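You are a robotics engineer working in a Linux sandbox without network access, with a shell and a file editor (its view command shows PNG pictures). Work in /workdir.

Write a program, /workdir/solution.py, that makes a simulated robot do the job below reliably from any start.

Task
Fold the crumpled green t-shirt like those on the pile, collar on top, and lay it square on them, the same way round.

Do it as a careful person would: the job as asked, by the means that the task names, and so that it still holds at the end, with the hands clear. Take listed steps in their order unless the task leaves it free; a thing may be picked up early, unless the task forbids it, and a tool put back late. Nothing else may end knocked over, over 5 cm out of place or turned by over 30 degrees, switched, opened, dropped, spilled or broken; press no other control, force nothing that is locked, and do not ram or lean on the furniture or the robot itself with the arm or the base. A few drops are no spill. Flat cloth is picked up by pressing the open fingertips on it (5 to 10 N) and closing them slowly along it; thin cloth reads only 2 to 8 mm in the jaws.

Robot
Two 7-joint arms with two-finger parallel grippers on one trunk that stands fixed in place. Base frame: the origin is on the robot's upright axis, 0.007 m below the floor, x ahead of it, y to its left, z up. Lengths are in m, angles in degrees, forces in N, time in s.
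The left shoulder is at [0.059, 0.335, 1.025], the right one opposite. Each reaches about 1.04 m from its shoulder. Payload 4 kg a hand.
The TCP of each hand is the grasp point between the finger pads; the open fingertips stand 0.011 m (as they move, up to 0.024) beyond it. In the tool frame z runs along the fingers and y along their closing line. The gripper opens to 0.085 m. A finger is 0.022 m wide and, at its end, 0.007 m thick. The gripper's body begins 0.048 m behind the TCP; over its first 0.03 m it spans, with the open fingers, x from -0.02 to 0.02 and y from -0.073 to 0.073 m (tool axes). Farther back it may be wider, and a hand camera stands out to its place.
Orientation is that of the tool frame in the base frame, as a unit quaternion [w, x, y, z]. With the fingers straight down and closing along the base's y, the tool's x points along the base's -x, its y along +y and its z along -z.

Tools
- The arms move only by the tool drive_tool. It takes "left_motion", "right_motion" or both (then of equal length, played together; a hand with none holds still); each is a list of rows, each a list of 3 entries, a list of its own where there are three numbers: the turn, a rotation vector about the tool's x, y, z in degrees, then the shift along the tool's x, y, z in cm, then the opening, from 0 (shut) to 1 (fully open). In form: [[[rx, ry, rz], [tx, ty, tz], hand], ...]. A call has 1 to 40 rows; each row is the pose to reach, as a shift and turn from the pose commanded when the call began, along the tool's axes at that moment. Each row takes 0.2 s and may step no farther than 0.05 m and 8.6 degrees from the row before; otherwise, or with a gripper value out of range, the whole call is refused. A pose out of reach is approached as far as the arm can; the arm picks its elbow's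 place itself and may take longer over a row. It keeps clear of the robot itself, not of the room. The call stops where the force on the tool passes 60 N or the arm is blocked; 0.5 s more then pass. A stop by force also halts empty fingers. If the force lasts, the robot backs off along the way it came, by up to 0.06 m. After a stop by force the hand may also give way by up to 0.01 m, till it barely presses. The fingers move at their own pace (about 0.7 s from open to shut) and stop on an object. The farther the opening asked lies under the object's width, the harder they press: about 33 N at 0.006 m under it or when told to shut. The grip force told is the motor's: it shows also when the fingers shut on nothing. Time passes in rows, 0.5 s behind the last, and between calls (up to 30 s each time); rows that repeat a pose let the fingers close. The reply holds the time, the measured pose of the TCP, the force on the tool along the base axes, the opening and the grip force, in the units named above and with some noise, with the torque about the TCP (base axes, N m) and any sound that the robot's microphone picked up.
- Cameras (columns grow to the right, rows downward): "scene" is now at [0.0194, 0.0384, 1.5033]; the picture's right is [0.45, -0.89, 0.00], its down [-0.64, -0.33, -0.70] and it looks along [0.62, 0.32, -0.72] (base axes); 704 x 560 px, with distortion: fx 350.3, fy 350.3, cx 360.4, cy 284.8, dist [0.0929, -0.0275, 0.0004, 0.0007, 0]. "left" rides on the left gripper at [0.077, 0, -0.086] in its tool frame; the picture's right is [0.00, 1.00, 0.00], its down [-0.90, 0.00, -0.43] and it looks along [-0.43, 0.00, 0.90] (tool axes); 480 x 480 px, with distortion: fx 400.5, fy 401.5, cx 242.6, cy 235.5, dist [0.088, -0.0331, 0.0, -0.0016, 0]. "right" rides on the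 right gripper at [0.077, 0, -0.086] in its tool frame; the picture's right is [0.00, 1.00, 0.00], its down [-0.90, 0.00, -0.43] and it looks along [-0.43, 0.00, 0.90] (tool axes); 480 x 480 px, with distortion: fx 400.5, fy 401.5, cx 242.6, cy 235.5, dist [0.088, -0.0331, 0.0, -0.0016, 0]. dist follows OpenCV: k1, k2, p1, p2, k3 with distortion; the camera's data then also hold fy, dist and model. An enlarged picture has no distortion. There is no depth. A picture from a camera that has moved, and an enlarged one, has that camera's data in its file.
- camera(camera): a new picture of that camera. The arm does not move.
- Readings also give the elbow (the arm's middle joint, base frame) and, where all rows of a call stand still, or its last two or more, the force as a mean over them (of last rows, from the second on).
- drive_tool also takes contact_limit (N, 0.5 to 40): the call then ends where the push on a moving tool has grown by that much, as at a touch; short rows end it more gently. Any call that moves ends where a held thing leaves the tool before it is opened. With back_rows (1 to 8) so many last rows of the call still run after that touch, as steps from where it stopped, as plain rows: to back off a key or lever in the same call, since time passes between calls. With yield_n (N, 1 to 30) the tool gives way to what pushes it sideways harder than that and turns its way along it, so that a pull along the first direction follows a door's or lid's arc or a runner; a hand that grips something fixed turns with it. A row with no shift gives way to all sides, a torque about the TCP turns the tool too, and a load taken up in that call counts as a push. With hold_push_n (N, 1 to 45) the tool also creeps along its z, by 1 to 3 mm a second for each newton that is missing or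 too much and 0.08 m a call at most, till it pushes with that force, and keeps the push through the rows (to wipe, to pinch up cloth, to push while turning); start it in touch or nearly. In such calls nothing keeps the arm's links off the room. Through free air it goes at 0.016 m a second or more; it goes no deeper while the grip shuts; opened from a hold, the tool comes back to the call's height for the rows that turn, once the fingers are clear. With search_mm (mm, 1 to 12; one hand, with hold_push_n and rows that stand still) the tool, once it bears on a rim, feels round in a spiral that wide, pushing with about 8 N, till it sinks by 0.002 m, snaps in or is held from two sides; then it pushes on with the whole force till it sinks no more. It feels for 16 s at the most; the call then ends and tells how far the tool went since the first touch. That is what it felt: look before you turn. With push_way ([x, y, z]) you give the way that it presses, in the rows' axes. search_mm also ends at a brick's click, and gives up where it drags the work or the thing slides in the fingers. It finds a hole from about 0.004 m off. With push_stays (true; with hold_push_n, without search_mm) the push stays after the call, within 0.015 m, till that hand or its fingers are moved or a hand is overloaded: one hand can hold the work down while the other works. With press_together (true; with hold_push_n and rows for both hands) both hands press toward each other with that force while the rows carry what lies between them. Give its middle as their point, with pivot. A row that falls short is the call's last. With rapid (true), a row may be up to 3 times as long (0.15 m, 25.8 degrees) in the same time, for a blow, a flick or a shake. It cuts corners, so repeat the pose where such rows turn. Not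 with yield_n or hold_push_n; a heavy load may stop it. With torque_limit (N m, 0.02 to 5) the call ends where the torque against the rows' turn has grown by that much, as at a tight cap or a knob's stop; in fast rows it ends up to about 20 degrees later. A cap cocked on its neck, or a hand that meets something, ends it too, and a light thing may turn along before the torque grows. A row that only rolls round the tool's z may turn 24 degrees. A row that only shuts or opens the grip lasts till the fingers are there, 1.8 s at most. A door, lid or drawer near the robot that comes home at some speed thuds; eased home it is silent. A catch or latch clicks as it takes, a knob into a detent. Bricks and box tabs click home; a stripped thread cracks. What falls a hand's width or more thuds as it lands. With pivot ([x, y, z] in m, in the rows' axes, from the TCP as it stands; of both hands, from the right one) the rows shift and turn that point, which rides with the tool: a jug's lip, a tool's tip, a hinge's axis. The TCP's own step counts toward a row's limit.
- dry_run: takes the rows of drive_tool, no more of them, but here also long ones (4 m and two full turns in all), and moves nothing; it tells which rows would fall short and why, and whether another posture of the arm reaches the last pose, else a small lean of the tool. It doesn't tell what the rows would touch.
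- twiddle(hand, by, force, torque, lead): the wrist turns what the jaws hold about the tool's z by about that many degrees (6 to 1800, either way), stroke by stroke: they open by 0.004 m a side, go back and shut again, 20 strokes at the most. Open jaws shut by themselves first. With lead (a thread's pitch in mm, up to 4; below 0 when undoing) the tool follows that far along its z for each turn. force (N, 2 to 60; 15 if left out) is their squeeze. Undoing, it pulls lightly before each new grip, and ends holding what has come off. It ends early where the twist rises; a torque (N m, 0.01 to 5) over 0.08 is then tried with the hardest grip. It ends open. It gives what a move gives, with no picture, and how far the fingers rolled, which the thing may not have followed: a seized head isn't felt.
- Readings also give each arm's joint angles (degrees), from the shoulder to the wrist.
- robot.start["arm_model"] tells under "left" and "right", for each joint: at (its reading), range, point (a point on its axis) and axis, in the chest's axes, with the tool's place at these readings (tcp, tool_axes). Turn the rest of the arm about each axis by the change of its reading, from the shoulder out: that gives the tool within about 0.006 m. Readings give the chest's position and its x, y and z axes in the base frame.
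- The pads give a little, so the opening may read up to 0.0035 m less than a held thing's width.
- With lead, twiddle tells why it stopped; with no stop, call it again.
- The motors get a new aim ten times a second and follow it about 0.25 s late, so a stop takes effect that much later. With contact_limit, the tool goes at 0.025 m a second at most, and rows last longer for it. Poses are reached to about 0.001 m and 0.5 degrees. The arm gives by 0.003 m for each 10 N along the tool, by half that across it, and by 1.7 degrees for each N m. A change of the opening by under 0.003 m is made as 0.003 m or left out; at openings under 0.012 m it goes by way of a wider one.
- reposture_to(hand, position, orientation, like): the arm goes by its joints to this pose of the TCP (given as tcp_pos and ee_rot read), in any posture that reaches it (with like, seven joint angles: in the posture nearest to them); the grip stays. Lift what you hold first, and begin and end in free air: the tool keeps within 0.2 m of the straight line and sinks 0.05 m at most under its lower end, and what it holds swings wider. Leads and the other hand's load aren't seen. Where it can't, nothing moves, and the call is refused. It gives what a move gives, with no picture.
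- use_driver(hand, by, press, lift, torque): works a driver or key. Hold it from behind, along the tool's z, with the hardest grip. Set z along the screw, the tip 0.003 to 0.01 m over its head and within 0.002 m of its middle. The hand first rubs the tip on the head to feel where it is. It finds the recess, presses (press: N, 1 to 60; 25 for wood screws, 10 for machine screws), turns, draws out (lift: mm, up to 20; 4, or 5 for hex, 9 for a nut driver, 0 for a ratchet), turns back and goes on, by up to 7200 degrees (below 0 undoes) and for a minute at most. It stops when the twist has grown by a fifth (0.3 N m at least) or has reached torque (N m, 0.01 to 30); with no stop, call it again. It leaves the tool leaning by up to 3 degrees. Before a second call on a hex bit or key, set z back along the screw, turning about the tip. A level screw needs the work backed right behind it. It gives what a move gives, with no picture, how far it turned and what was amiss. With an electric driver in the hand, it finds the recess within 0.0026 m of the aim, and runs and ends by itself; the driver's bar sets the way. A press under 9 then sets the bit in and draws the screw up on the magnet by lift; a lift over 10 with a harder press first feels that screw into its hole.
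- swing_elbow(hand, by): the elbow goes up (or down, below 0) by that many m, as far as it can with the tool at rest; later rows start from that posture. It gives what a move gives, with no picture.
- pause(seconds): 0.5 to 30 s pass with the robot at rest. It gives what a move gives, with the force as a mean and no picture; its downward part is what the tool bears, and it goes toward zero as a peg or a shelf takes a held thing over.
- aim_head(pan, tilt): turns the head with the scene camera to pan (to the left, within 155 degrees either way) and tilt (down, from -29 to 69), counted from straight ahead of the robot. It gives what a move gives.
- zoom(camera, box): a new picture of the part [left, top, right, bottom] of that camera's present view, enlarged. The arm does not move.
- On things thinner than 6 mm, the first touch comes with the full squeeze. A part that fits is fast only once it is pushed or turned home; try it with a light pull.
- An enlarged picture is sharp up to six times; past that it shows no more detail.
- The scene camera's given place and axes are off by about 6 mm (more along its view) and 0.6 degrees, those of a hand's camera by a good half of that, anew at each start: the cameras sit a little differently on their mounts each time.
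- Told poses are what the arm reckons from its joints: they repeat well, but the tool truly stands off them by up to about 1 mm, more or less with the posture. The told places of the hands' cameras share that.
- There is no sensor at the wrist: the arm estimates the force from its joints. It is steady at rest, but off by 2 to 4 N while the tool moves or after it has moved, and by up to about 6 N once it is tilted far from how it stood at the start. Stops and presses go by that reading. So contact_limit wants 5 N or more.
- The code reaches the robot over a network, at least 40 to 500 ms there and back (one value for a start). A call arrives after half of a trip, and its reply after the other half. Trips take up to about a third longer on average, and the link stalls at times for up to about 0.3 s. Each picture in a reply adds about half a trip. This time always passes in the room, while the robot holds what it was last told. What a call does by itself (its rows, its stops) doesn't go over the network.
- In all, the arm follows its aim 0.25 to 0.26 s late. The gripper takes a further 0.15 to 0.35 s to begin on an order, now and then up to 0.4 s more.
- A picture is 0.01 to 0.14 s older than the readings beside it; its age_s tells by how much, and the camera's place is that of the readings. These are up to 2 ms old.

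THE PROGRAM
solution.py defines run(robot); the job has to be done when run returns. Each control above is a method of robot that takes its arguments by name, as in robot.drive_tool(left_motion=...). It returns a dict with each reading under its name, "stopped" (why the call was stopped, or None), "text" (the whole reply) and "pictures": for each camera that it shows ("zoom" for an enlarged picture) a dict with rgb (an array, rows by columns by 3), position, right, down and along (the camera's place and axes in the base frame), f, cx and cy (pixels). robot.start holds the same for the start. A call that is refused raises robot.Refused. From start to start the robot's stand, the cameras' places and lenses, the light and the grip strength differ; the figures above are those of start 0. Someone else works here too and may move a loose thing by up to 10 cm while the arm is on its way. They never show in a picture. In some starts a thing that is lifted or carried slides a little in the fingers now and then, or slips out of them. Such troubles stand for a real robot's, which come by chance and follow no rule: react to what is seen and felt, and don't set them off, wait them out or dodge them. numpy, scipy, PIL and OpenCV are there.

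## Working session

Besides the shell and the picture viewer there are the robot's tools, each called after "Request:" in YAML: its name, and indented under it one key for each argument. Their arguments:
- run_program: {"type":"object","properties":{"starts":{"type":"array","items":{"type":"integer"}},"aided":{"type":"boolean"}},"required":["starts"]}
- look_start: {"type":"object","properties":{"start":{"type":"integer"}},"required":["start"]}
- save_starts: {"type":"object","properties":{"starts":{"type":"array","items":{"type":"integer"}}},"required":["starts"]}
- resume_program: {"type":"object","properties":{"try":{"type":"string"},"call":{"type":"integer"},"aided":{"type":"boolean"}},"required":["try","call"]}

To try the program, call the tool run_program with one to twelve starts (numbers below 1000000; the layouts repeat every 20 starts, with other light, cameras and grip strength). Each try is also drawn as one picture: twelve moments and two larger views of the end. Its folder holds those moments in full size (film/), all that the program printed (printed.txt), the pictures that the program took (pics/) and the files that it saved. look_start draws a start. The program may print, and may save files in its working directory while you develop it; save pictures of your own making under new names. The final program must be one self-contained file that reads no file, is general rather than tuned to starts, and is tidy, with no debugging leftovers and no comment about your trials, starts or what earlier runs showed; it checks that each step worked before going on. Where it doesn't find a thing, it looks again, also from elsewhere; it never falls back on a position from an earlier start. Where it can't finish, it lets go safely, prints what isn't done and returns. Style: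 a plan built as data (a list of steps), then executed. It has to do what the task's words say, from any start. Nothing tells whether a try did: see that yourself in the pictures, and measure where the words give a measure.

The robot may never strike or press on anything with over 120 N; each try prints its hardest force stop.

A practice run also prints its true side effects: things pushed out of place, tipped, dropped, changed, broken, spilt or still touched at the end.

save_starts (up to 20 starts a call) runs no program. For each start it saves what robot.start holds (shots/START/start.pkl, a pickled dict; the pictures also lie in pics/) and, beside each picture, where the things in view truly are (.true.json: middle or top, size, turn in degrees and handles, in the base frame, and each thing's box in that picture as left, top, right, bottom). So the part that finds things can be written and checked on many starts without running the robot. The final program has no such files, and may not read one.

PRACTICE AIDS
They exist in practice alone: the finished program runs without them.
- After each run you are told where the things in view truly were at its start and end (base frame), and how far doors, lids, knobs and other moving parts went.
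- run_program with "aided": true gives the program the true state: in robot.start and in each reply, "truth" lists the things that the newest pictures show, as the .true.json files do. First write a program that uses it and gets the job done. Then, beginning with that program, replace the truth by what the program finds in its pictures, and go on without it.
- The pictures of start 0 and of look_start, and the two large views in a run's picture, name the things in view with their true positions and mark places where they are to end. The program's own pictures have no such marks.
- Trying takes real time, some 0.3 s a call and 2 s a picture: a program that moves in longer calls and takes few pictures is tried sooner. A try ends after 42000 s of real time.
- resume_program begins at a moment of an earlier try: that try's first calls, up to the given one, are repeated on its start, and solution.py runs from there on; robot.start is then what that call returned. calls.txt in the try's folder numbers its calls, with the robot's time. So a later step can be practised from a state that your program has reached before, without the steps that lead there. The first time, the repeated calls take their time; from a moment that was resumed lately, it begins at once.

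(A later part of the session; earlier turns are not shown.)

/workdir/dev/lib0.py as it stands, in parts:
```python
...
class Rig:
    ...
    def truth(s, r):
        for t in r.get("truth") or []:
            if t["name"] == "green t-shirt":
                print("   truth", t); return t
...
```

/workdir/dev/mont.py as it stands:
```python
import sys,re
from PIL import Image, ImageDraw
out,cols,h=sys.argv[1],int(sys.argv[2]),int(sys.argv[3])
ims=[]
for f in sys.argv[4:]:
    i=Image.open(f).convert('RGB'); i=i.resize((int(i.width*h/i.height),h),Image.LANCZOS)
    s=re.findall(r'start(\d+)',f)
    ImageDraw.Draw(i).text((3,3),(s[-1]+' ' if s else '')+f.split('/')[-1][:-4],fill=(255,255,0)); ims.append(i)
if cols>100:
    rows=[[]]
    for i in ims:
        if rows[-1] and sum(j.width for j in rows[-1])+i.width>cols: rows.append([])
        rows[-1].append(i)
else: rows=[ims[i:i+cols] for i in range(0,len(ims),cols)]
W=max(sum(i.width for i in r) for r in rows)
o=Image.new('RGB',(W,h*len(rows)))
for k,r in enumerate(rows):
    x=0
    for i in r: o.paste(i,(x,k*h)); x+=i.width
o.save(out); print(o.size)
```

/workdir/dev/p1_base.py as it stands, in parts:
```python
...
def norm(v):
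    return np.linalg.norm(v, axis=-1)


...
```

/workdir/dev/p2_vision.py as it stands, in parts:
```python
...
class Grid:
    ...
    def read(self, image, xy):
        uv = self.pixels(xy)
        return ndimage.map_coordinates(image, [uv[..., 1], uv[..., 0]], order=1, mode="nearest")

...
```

View /tmp/m2.jpg

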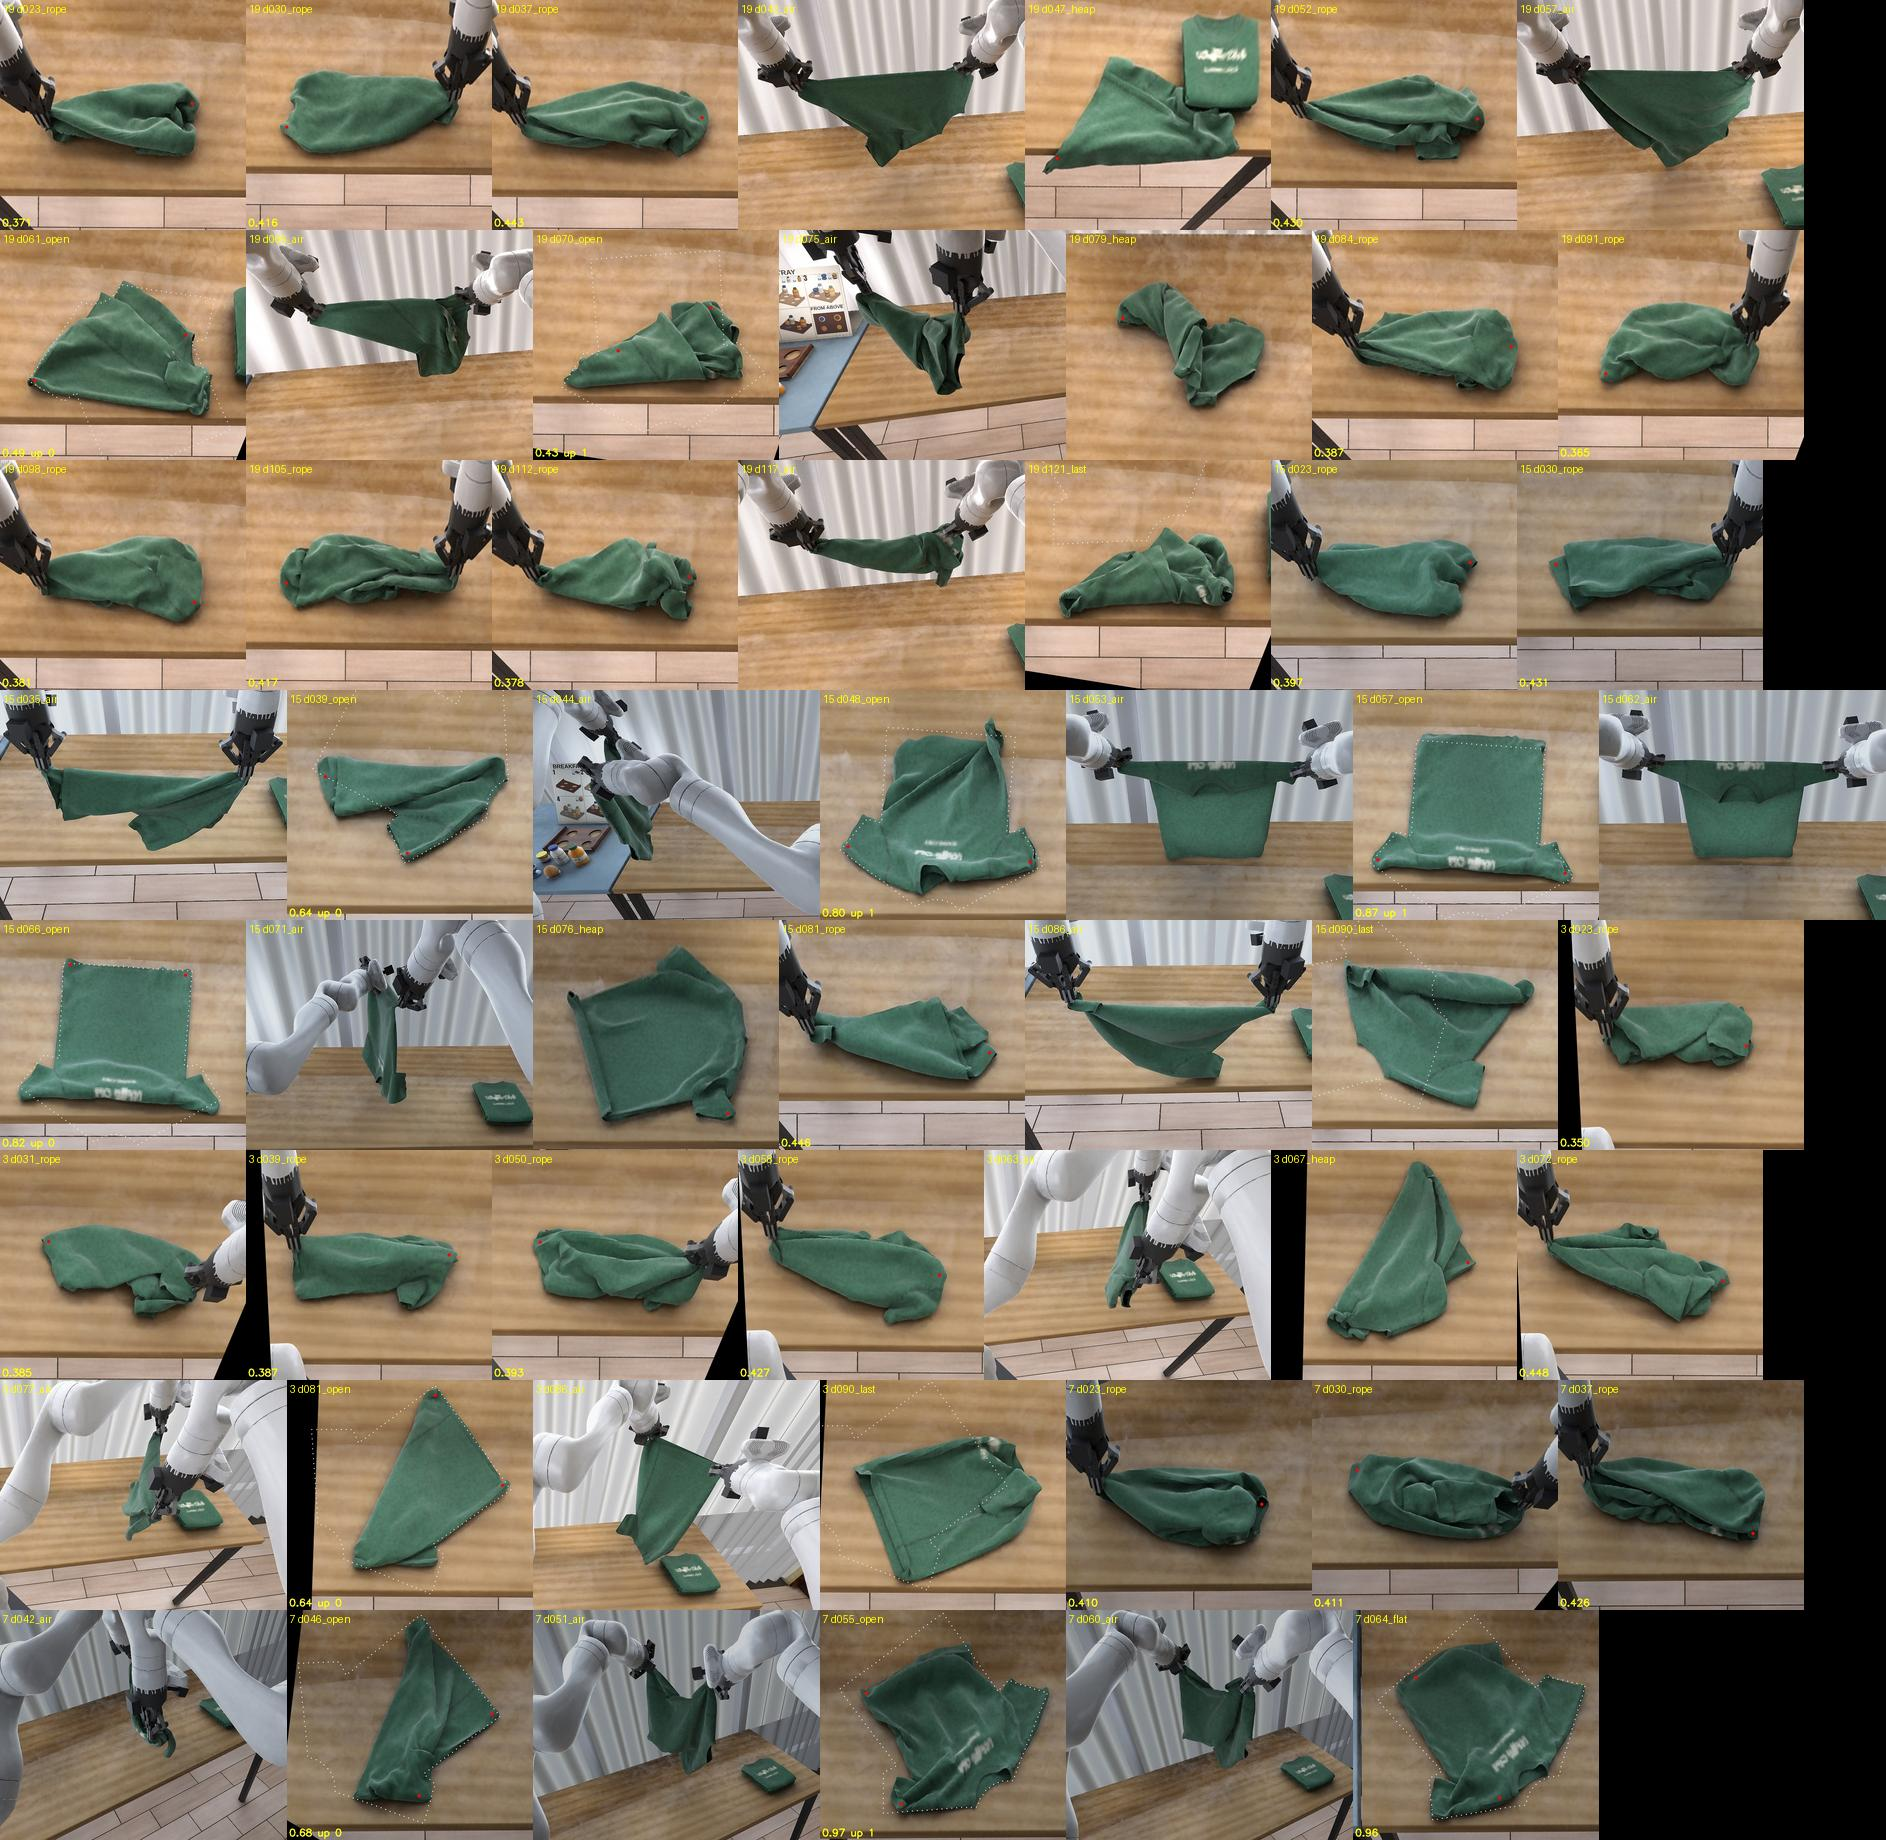

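```bash
cd /workdir/runs; for s in 1 10 0 14 5; do echo "== $s"; grep -E "^\{|^half|^short|^package|own|^waist" 012_start$s/log.txt | cut -c1-260; done; grep -A12 "^#6[6-9] " 012_start1/log.txt | head -40 | cut -c1-220
```

```text
== 1
{'plan': 'S', 'shake': 0, 'cgap': 0.04, 'hgap': 0.03, 'sgap': 0.04, 'slack': 0.03, 'drag': 0.05, 'hdrag': 0.0, 'tilt': 25, 'comp': 0.02, 'einset': 0.008}
waist edge [-0.238  0.159]
waist edge [-0.238 -0.153]
half 0.5883653532517645 [ 0.007 -0.003] 3.2339462797283716
short [-0.227  0.095] 0.01531299062174727 [31.7403120954202]
short [-0.24  -0.095] 0.015746469899701434 [95.85587821878234, 114.64147907436922]
package x -0.2438995282306965 -0.0054379827666828804 y [(-0.069, 0.091), (-0.075, 0.091), (-0.083, 0.087), (-0.089, 0.085)]
   own [[-0.014 -0.065 -0.139 -0.078 -0.018]
package2 x -0.2693645437223759 -0.01340003866148776 y [(-0.091, 0.09), (-0.097, 0.091), (-0.098, 0.089), (-0.094, 0.088)]
   own [[-0.155 -0.173 -0.131 -0.108 -0.022]
== 10
{'plan': 'S', 'shake': 1, 'cgap': 0.03, 'hgap': 0.04, 'sgap': 0.03, 'slack': 0.018, 'drag': 0.05, 'hdrag': 0.04, 'tilt': 0, 'comp': 0.02, 'einset': 0.018}
waist edge [-0.238  0.161]
waist edge [-0.238 -0.151]
half 0.5863181544299094 [ 0.006 -0.009] -0.15340654296829825
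short [-0.23   0.095] 0.015477847283885193 [31.077146564801836]
short [-0.237 -0.095] 0.018345343546317564 [119.69655678256201, 125.67182463835309]
package x -0.3047315192335238 -0.016576574861547542 y [(-0.065, 0.094), (-0.073, 0.095), (-0.077, 0.092), (-0.087, 0.091)]
   own [[-0.215 -0.274 -0.146 -0.102 -0.021]
package2 x -0.3272146263150077 -0.016498426514396373 y [(-0.07, 0.097), (-0.089, 0.1), (-0.095, 0.1), (-0.097, 0.101)]
   own [[-0.259 -0.274 -0.17  -0.081 -0.026]
== 0
{'plan': 'S', 'shake': 0, 'cgap': 0.04, 'hgap': 0.03, 'sgap': 0.04, 'slack': 0.03, 'drag': 0.05, 'hdrag': 0.0, 'tilt': 25, 'comp': 0.02, 'einset': 0.008}
waist edge [-0.238  0.16 ]
waist edge [-0.238 -0.151]
half 0.37147551263269685 [0.017 0.034] 9.633857567003133
short [-0.241  0.095] 0.011030565224345208 [35.46894893735808]
short [-0.257 -0.095] 0.008517571084571069 [18.97855486755808]
package x -0.31268168003410163 -0.0064111552604303 y [(-0.095, 0.085), (-0.096, 0.088), (-0.095, 0.087), (-0.096, 0.087)]
   own [[-0.226 -0.286 -0.131 -0.122 -0.032]
package2 x -0.31012990124149187 -0.005412999187381386 y [(-0.097, 0.093), (-0.099, 0.093), (-0.104, 0.092), (-0.104, 0.09)]
   own [[-0.237 -0.27  -0.131 -0.12  -0.031]
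== 14
{'plan': 'F', 'shake': 1, 'cgap': 0.04, 'hgap': 0.04, 'sgap': 0.04, 'slack': 0.018, 'drag': 0.05, 'hdrag': 0.0, 'tilt': 0, 'comp': 0.02, 'einset': 0.018}
waist edge [-0.238  0.153]
waist edge [-0.238 -0.158]
half 0.47004269130088683 [ 0.012 -0.01 ] 1.3038837722390326
short [-0.237  0.095] 0.009382172741854256 [91.89395044106574, 106.11453691323813]
short [-0.239 -0.095] 0.012114924549878421 [24.71299108027487]
package x -0.254288564915365 -0.008916863881838598 y [(-0.09, 0.08), (-0.111, 0.076), (-0.108, 0.078), (-0.114, 0.079)]
   own [[-0.059 -0.089 -0.141 -0.105 -0.02 ]
package2 x -0.2556315209022534 -0.0097464653331249 y [(-0.087, 0.091), (-0.1, 0.091), (-0.102, 0.091), (-0.112, 0.093)]
   own [[-0.064 -0.088 -0.127 -0.095 -0.019]
== 5
{'plan': 'F', 'shake': 0, 'cgap': 0.03, 'hgap': 0.03, 'sgap': 0.03, 'slack': 0.03, 'drag': 0.05, 'hdrag': 0.04, 'tilt': 25, 'comp': 0.02, 'einset': 0.008}
waist edge [-0.238  0.151]
waist edge [-0.238 -0.15 ]
half 0.2757264800331789 [ 0.004 -0.004] 0.7027518737592118
short [-0.252  0.095] 0.024183963498099887 [18.468089093926203]
short [-0.245 -0.095] 0.017990684459785886 [88.00188415892998, 95.19972240103702]
package x -0.2508945002206252 -0.0004523174637139638 y [(-0.077, 0.075), (-0.087, 0.077), (-0.087, 0.081), (-0.082, 0.081)]
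   own [[-0.009 -0.028 -0.159 -0.177 -0.08 ]
package2 x -0.25503439048746546 0.00883681037733377 y [(-0.081, 0.082), (-0.089, 0.08), (-0.088, 0.083), (-0.083, 0.082)]
   own [[-0.001 -0.025 -0.143 -0.162 -0.084]
#66 t=195 zoom rows 0 real 1 sim 0.0  
      truth [[0.711, 0.232, 0.74], [0.873, -0.031, 0.743], [0.808, -0.104, 0.748], [0.623, 0.211, 0.74]] [0.803, 0.109, 0.744] 0.52 0.784 
half 0.5883653532517645 [ 0.007 -0.003] 3.2339462797283716
short [-0.227  0.095] 0.01531299062174727 [31.7403120954202]
short [-0.24  -0.095] 0.015746469899701434 [95.85587821878234, 114.64147907436922]
plan 0 cost 48 skew 0.0 ('left', 'right') grip 32
#67 t=199 drive_tool rows 13 real 4 sim 4.3 {'rapid': True} 
      l [0.719 0.166 0.761] hd 36 ln 9 w 0.0400 F [1.7, -1.1, 2.5] g 0.1 j [20, 75, 45, 29, -49, 91, -36]
      r [0.586 0.068 0.76 ] hd 36 ln 9 w 0.0403 F [-0.4, 0.3, -0.6] g 0.1 j [42, 56, 10, 68, -11, 48, 6]
      err mm {'l': array([-2.,  0., -5.]), 'r': array([-1.,  1., -5.])}
#68 t=200 drive_tool rows 3 real 11 sim 1.3  
      l [0.721 0.166 0.743] hd 36 ln 9 w 0.0400 F [0.9, -0.8, 2.0] g 0.3 j [19, 77, 44, 27, -49, 90, -36]
      r [0.586 0.066 0.743] hd 36 ln 9 w 0.0403 F [-0.5, 0.7, 2.5] g 0.0 j [42, 57, 10, 69, -11, 46, 6]
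#69 t=207 drive_tool rows 3 real 97 sim 6.1 {'hold_push_n': 6.5} 
      l [0.722 0.165 0.744] hd 36 ln 9 w 0.0079 F [1.9, -0.2, 6.2] g 9.4 j [19, 77, 44, 26, -48, 91, -36]
      r [0.589 0.067 0.743] hd 36 ln 9 w 0.0047 F [-0.9, -0.3, 6.5] g 19.7 j [42, 57, 9, 69, -11, 46, 6]
      err mm {'l': array([ 1., -0.,  1.]), 'r': array([ 3.,  0., -1.])}
#70 t=212 drive_tool rows 23 real 68 sim 5.5  
      l [0.594 0.062 1.073] hd 90 ln 16 w 0.0068 F [0.3, -1.1, -0.6] g 6.8 j [38, 41, 51, 49, -47, 100, -94]
      r [ 0.594 -0.107  1.073] hd 90 ln 0 w 0.0043 F [-1.2, 1.3, -0.6] g 20.1 j [22, 40, -2, 39, 2, 101, 67]
      err mm {'l': array([-1.,  0., -6.]), 'r': array([-1.,  0., -5.])}
#71 t=212 zoom rows 0 real 3 sim 0.0  
      truth [[0.585, 0.091, 1.014], [0.592, 0.054, 0.827], [0.616, -0.028, 0.767], [0.569, 0.016, 0.942]] [0.603, 0.089, 0.993] 0.1 1.091 
#72 t=221 drive_tool rows 38 real 118 sim 8.7  
      l [0.578 0.063 0.749] hd 90 ln 30 w 0.0072 F [1.0, -1.0, 5.2] g 6.9 j [49, 49, 36, 113, -108, 28, -19]
      r [ 0.576 -0.108  0.75 ] hd 90 ln 25 w 0.0043 F [0.7, 1.0, 3.4] g 19.8 j [42, 44, 18, 109, 9, 7, 49]
```

```bash
cd /workdir/runs; ls 012_start1/pics | tail -8; ls 012_start1/film; python3 ../dev/mont.py /tmp/m.jpg 2000 500 012_start1/pics/066* 012_start1/pics/071* 012_start1/pics/075* 012_start14/pics/057* 012_start14/pics/062* 012_start14/pics/066* 2>&1 | tail -1
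```

```text
097_zoom.json
097_zoom.png
102_zoom.json
102_zoom.png
108_zoom.json
108_zoom.png
113_zoom.json
113_zoom.png
00_0s.png
01_16s.png
02_35s.png
03_46s.png
04_66s.png
05_88s.png
06_109s.png
07_133s.png
08_165s.png
09_188s.png
10_224s.png
11_257s.png
FileNotFoundError: [Errno 2] No such file or directory: '012_start1/pics/066*'
```

```bash
cd /workdir/runs; ls 012_start1/pics/*.png | tr '\n' ' '; echo; ls 012_start14/pics/*.png | tr '\n' ' '; python3 ../dev/mont.py /tmp/m.jpg 2000 480 $(ls 012_start1/pics/*zoom.png | tail -6 | head -4)  $(ls 012_start14/pics/*zoom.png | tail -7 | head -5) 2>&1 | tail -1
```

```text
012_start1/pics/000_left.png 012_start1/pics/000_right.png 012_start1/pics/000_scene.png 012_start1/pics/005_scene.png 012_start1/pics/010_zoom.png 012_start1/pics/014_zoom.png 012_start1/pics/021_zoom.png 012_start1/pics/023_zoom.png 012_start1/pics/025_zoom.png 012_start1/pics/032_zoom.png 012_start1/pics/042_zoom.png 012_start1/pics/049_zoom.png 012_start1/pics/054_zoom.png 012_start1/pics/062_zoom.png 012_start1/pics/067_zoom.png 012_start1/pics/074_zoom.png 012_start1/pics/079_zoom.png 012_start1/pics/085_zoom.png 012_start1/pics/090_zoom.png 012_start1/pics/097_zoom.png 012_start1/pics/102_zoom.png 012_start1/pics/108_zoom.png 012_start1/pics/113_zoom.png 
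012_start14/pics/000_left.png 012_start14/pics/000_right.png 012_start14/pics/000_scene.png 012_start14/pics/005_scene.png 012_start14/pics/010_zoom.png 012_start14/pics/014_zoom.png 012_start14/pics/020_zoom.png 012_start14/pics/022_zoom.png 012_start14/pics/023_zoom.png 012_start14/pics/031_zoom.png 012_start14/pics/041_zoom.png 012_start14/pics/048_zoom.png 012_start14/pics/053_zoom.png 012_start14/pics/060_zoom.png 012_start14/pics/065_zoom.png 012_start14/pics/072_zoom.png 012_start14/pics/077_zoom.png 012_start14/pics/083_zoom.png 012_start14/pics/088_zoom.png 012_start14/pics/095_zoom.png 012_start14/pics/100_zoom.png (1800, 1440)
```

View /tmp/m.jpg

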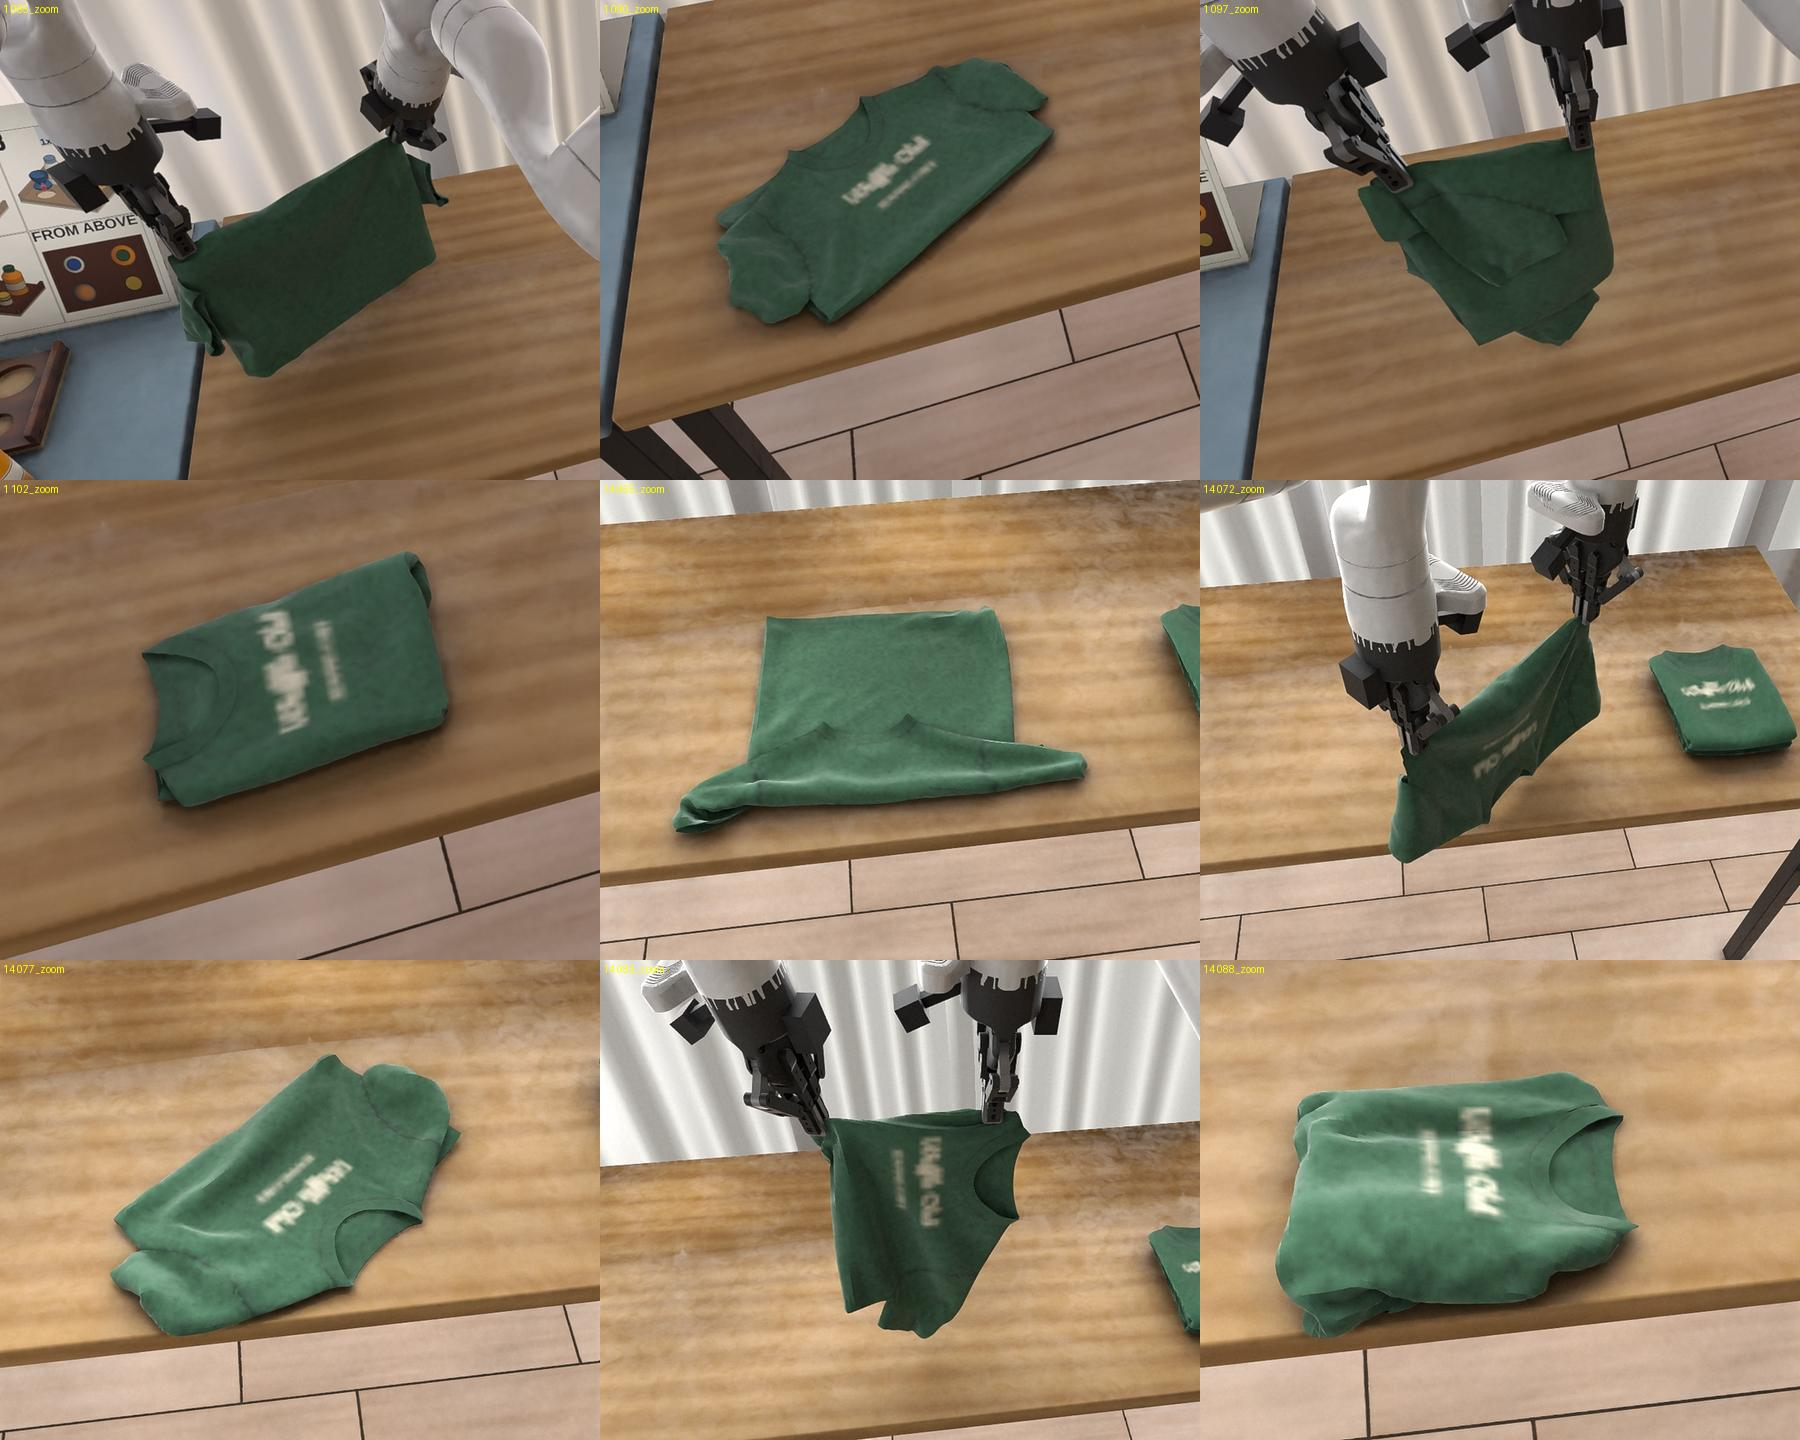

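```bash
cd /workdir/runs; cat > /tmp/rope.py <<'E'
import re,sys,numpy as np
np.set_printoptions(precision=2,suppress=True,linewidth=200)
for d in sys.argv[1:]:
    tips={};truth=None;last=None;print("==",d);prev=None
    L=open(d+"/log.txt").read().split("\n")
    for i,l in enumerate(L):
        m=re.match(r"\s+([lr]) \[([^\]]*)\] hd (\S+) ln (\S+) w (\S+)",l)
        if m:
            tips[m[1]]=(np.array(m[2].split(),float),m[4],m[5]);last=m[1]
            if "hold_push" in L[i-1] and truth is not None and not re.match(r"\s+r ",L[i+1]): prev=np.linalg.norm(truth[:,:2]-tips[last][0][:2],axis=1)
        m=re.match(r"\s+truth (\[\[.*\]\]) (\[.*?\]) ",l)
        if m: truth=np.array(eval(m[1])+[eval(m[2])])
        if l.startswith("rope length"):
            t=tips[last]; print(last,"ln",t[1],"w",t[2],"len %.3f"%float(l.split()[2]),"at pinch",prev,"now",np.linalg.norm(truth-t[0],axis=1))
E
python3 /tmp/rope.py 012_start{1,2,5,10,13,14,19,15,0,3,12,7}
```

```text
== 012_start1
r ln 0 w 0.0061 len 0.362 at pinch [0.05 0.07 0.04 0.12 0.12] now [0.06 0.12 0.36 0.33 0.28]
l ln 0 w 0.0032 len 0.478 at pinch [0.28 0.23 0.02 0.05 0.11] now [0.48 0.32 0.01 0.41 0.2 ]
== 012_start2
r ln 0 w 0.0044 len 0.359 at pinch [0.05 0.07 0.04 0.12 0.12] now [0.08 0.11 0.35 0.34 0.32]
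l ln 0 w 0.0020 len 0.488 at pinch [0.26 0.23 0.02 0.06 0.02] now [0.49 0.28 0.01 0.36 0.22]
== 012_start5
r ln 1 w 0.0039 len 0.365 at pinch [0.05 0.07 0.04 0.12 0.12] now [0.06 0.1  0.36 0.33 0.28]
l ln 0 w 0.0036 len 0.384 at pinch [0.29 0.25 0.02 0.04 0.1 ] now [0.36 0.34 0.01 0.34 0.23]
r ln 0 w 0.0020 len 0.406 at pinch [0.06 0.09 0.38 0.06 0.17] now [0.05 0.11 0.39 0.31 0.33]
l ln 0 w 0.0025 len 0.432 at pinch [0.38 0.28 0.1  0.11 0.1 ] now [0.43 0.33 0.08 0.33 0.14]
== 012_start10
r ln 0 w 0.0035 len 0.380 at pinch [0.05 0.07 0.04 0.12 0.12] now [0.09 0.12 0.38 0.34 0.32]
l ln 0 w 0.0024 len 0.488 at pinch [0.28 0.26 0.02 0.15 0.06] now [0.49 0.34 0.01 0.45 0.21]
== 012_start13
r ln 0 w 0.0049 len 0.356 at pinch [0.05 0.08 0.04 0.12 0.13] now [0.06 0.11 0.36 0.33 0.31]
l ln 0 w 0.0036 len 0.443 at pinch [0.28 0.23 0.02 0.09 0.11] now [0.44 0.31 0.01 0.39 0.2 ]
== 012_start14
r ln 0 w 0.0026 len 0.369 at pinch [0.05 0.07 0.04 0.12 0.12] now [0.1  0.13 0.37 0.34 0.32]
l ln 0 w 0.0026 len 0.442 at pinch [0.26 0.23 0.03 0.07 0.06] now [0.41 0.33 0.02 0.43 0.22]
== 012_start19
l ln 0 w 0.0040 len 0.371 at pinch [0.05 0.07 0.04 0.12 0.12] now [0.04 0.04 0.23 0.24 0.32]
r ln 0 w 0.0032 len 0.416 at pinch [0.32 0.32 0.12 0.13 0.05] now [0.41 0.33 0.08 0.24 0.06]
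l ln 0 w 0.0028 len 0.443 at pinch [0.01 0.08 0.35 0.16 0.34] now [0.01 0.14 0.4  0.31 0.35]
l ln 0 w 0.0016 len 0.430 at pinch [0.03 0.22 0.42 0.28 0.34] now [0.07 0.13 0.4  0.38 0.35]
l ln 0 w 0.0028 len 0.387 at pinch [0.08 0.16 0.27 0.23 0.32] now [0.08 0.12 0.39 0.32 0.36]
r ln 0 w 0.0048 len 0.365 at pinch [0.3  0.27 0.02 0.09 0.01] now [0.32 0.31 0.02 0.17 0.02]
l ln 0 w 0.0032 len 0.381 at pinch [0.1  0.14 0.36 0.21 0.35] now [0.05 0.09 0.38 0.28 0.35]
r ln 0 w 0.0052 len 0.417 at pinch [0.32 0.29 0.06 0.13 0.06] now [0.38 0.34 0.04 0.23 0.13]
l ln 0 w 0.0028 len 0.378 at pinch [0.03 0.13 0.41 0.19 0.27] now [0.02 0.23 0.37 0.29 0.37]
== 012_start15
l ln 0 w 0.0044 len 0.397 at pinch [0.05 0.07 0.04 0.12 0.12] now [0.05 0.07 0.31 0.27 0.37]
r ln 7 w 0.0023 len 0.431 at pinch [0.34 0.31 0.07 0.11 0.05] now [0.43 0.4  0.1  0.26 0.05]
l ln 0 w 0.0032 len 0.446 at pinch [0.28 0.46 0.4  0.02 0.23] now [0.31 0.45 0.42 0.01 0.19]
== 012_start0
l ln 0 w 0.0029 len 0.363 at pinch [0.05 0.08 0.05 0.12 0.13] now [0.07 0.09 0.34 0.34 0.29]
r ln 20 w 0.0022 len 0.454 at pinch [0.29 0.26 0.14 0.14 0.13] now [0.29 0.46 0.25 0.1  0.09]
== 012_start3
l ln 0 w 0.0033 len 0.350 at pinch [0.05 0.07 0.04 0.12 0.12] now [0.07 0.06 0.34 0.34 0.29]
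r ln 26 w 0.0033 len 0.385 at pinch [0.31 0.29 0.02 0.03 0.05] now [0.31 0.29 0.02 0.03 0.06]
l ln 0 w 0.0033 len 0.387 at pinch [0.11 0.1  0.37 0.38 0.33] now [0.09 0.06 0.28 0.31 0.35]
r ln 26 w 0.0029 len 0.393 at pinch [0.37 0.3  0.15 0.16 0.06] now [0.3  0.37 0.15 0.06 0.06]
l ln 0 w 0.0033 len 0.427 at pinch [0.09 0.02 0.23 0.36 0.36] now [0.17 0.04 0.32 0.38 0.37]
l ln 0 w 0.0033 len 0.448 at pinch [0.06 0.19 0.13 0.33 0.3 ] now [0.05 0.2  0.33 0.36 0.44]
== 012_start12
l ln 0 w 0.0032 len 0.342 at pinch [0.06 0.08 0.04 0.13 0.13] now [0.07 0.11 0.34 0.33 0.28]
r ln 28 w 0.0032 len 0.375 at pinch [0.27 0.24 0.02 0.01 0.05] now [0.28 0.26 0.02 0.   0.08]
l ln 0 w 0.0035 len 0.368 at pinch [0.09 0.1  0.36 0.36 0.28] now [0.1  0.05 0.37 0.37 0.3 ]
r ln 28 w 0.0032 len 0.379 at pinch [0.33 0.31 0.01 0.02 0.11] now [0.24 0.3  0.01 0.01 0.09]
l ln 0 w 0.0035 len 0.376 at pinch [0.12 0.08 0.37 0.36 0.28] now [0.09 0.04 0.26 0.38 0.26]
== 012_start7
l ln 0 w 0.0032 len 0.410 at pinch [0.06 0.08 0.05 0.13 0.13] now [0.1  0.15 0.3  0.35 0.34]
r ln 15 w 0.0020 len 0.411 at pinch [0.3  0.26 0.1  0.1  0.05] now [0.38 0.35 0.13 0.27 0.04]
l ln 0 w 0.0040 len 0.426 at pinch [0.05 0.06 0.28 0.17 0.36] now [0.05 0.14 0.36 0.34 0.38]
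```

```bash
cd /workdir/runs; python3 ../dev/mont.py /tmp/m.jpg 6 300 $(for s in 1 2 10 13 14 0; do ls 012_start$s/d*rope.jpg | head -1; done) $(for s in 1 2 10 13 14 0; do ls 012_start$s/d*rope.jpg | head -2 | tail -1; done) 012_start14/d018_heap.jpg 012_start0/d018_heap.jpg 012_start14/pics/000_right.png 012_start1/pics/000_right.png 012_start0/pics/000_left.png; grep -h SETBACK 012_start*/log.txt; grep -B12 -A3 SETBACK 012_start19/log.txt | cut -c1-200 | head -30; tail -22 012_start13/log.txt | head -9 | cut -c1-200
```

```text
(1926, 900)
SETBACK cannot spread
#54 t=168 drive_tool rows 40 real 120 sim 8.2  stopped in row 37 (left hand): the held thing left the tool; the comma
      l [ 0.616 -0.323  1.073] hd 2 ln 42 w 0.0000 F [0.9, -0.7, 0.1] g 25.9 j [43, 52, -24, 34, 25, 55, -60]
      r [ 0.968 -0.311  1.073] hd -178 ln 50 w 0.0036 F [0.4, 0.5, -3.7] g 9.0 j [-6, 56, -6, 29, -15, 48, -168]
Traceback (most recent call last):
  File "solution.py", line 1268, in run
    job(robot)
    ~~~^^^^^^^
  File "solution.py", line 1263, in job
    s, frame, flip = (half_fold if VAR["plan"] != "V" else plan_v)(b, s, m)
```

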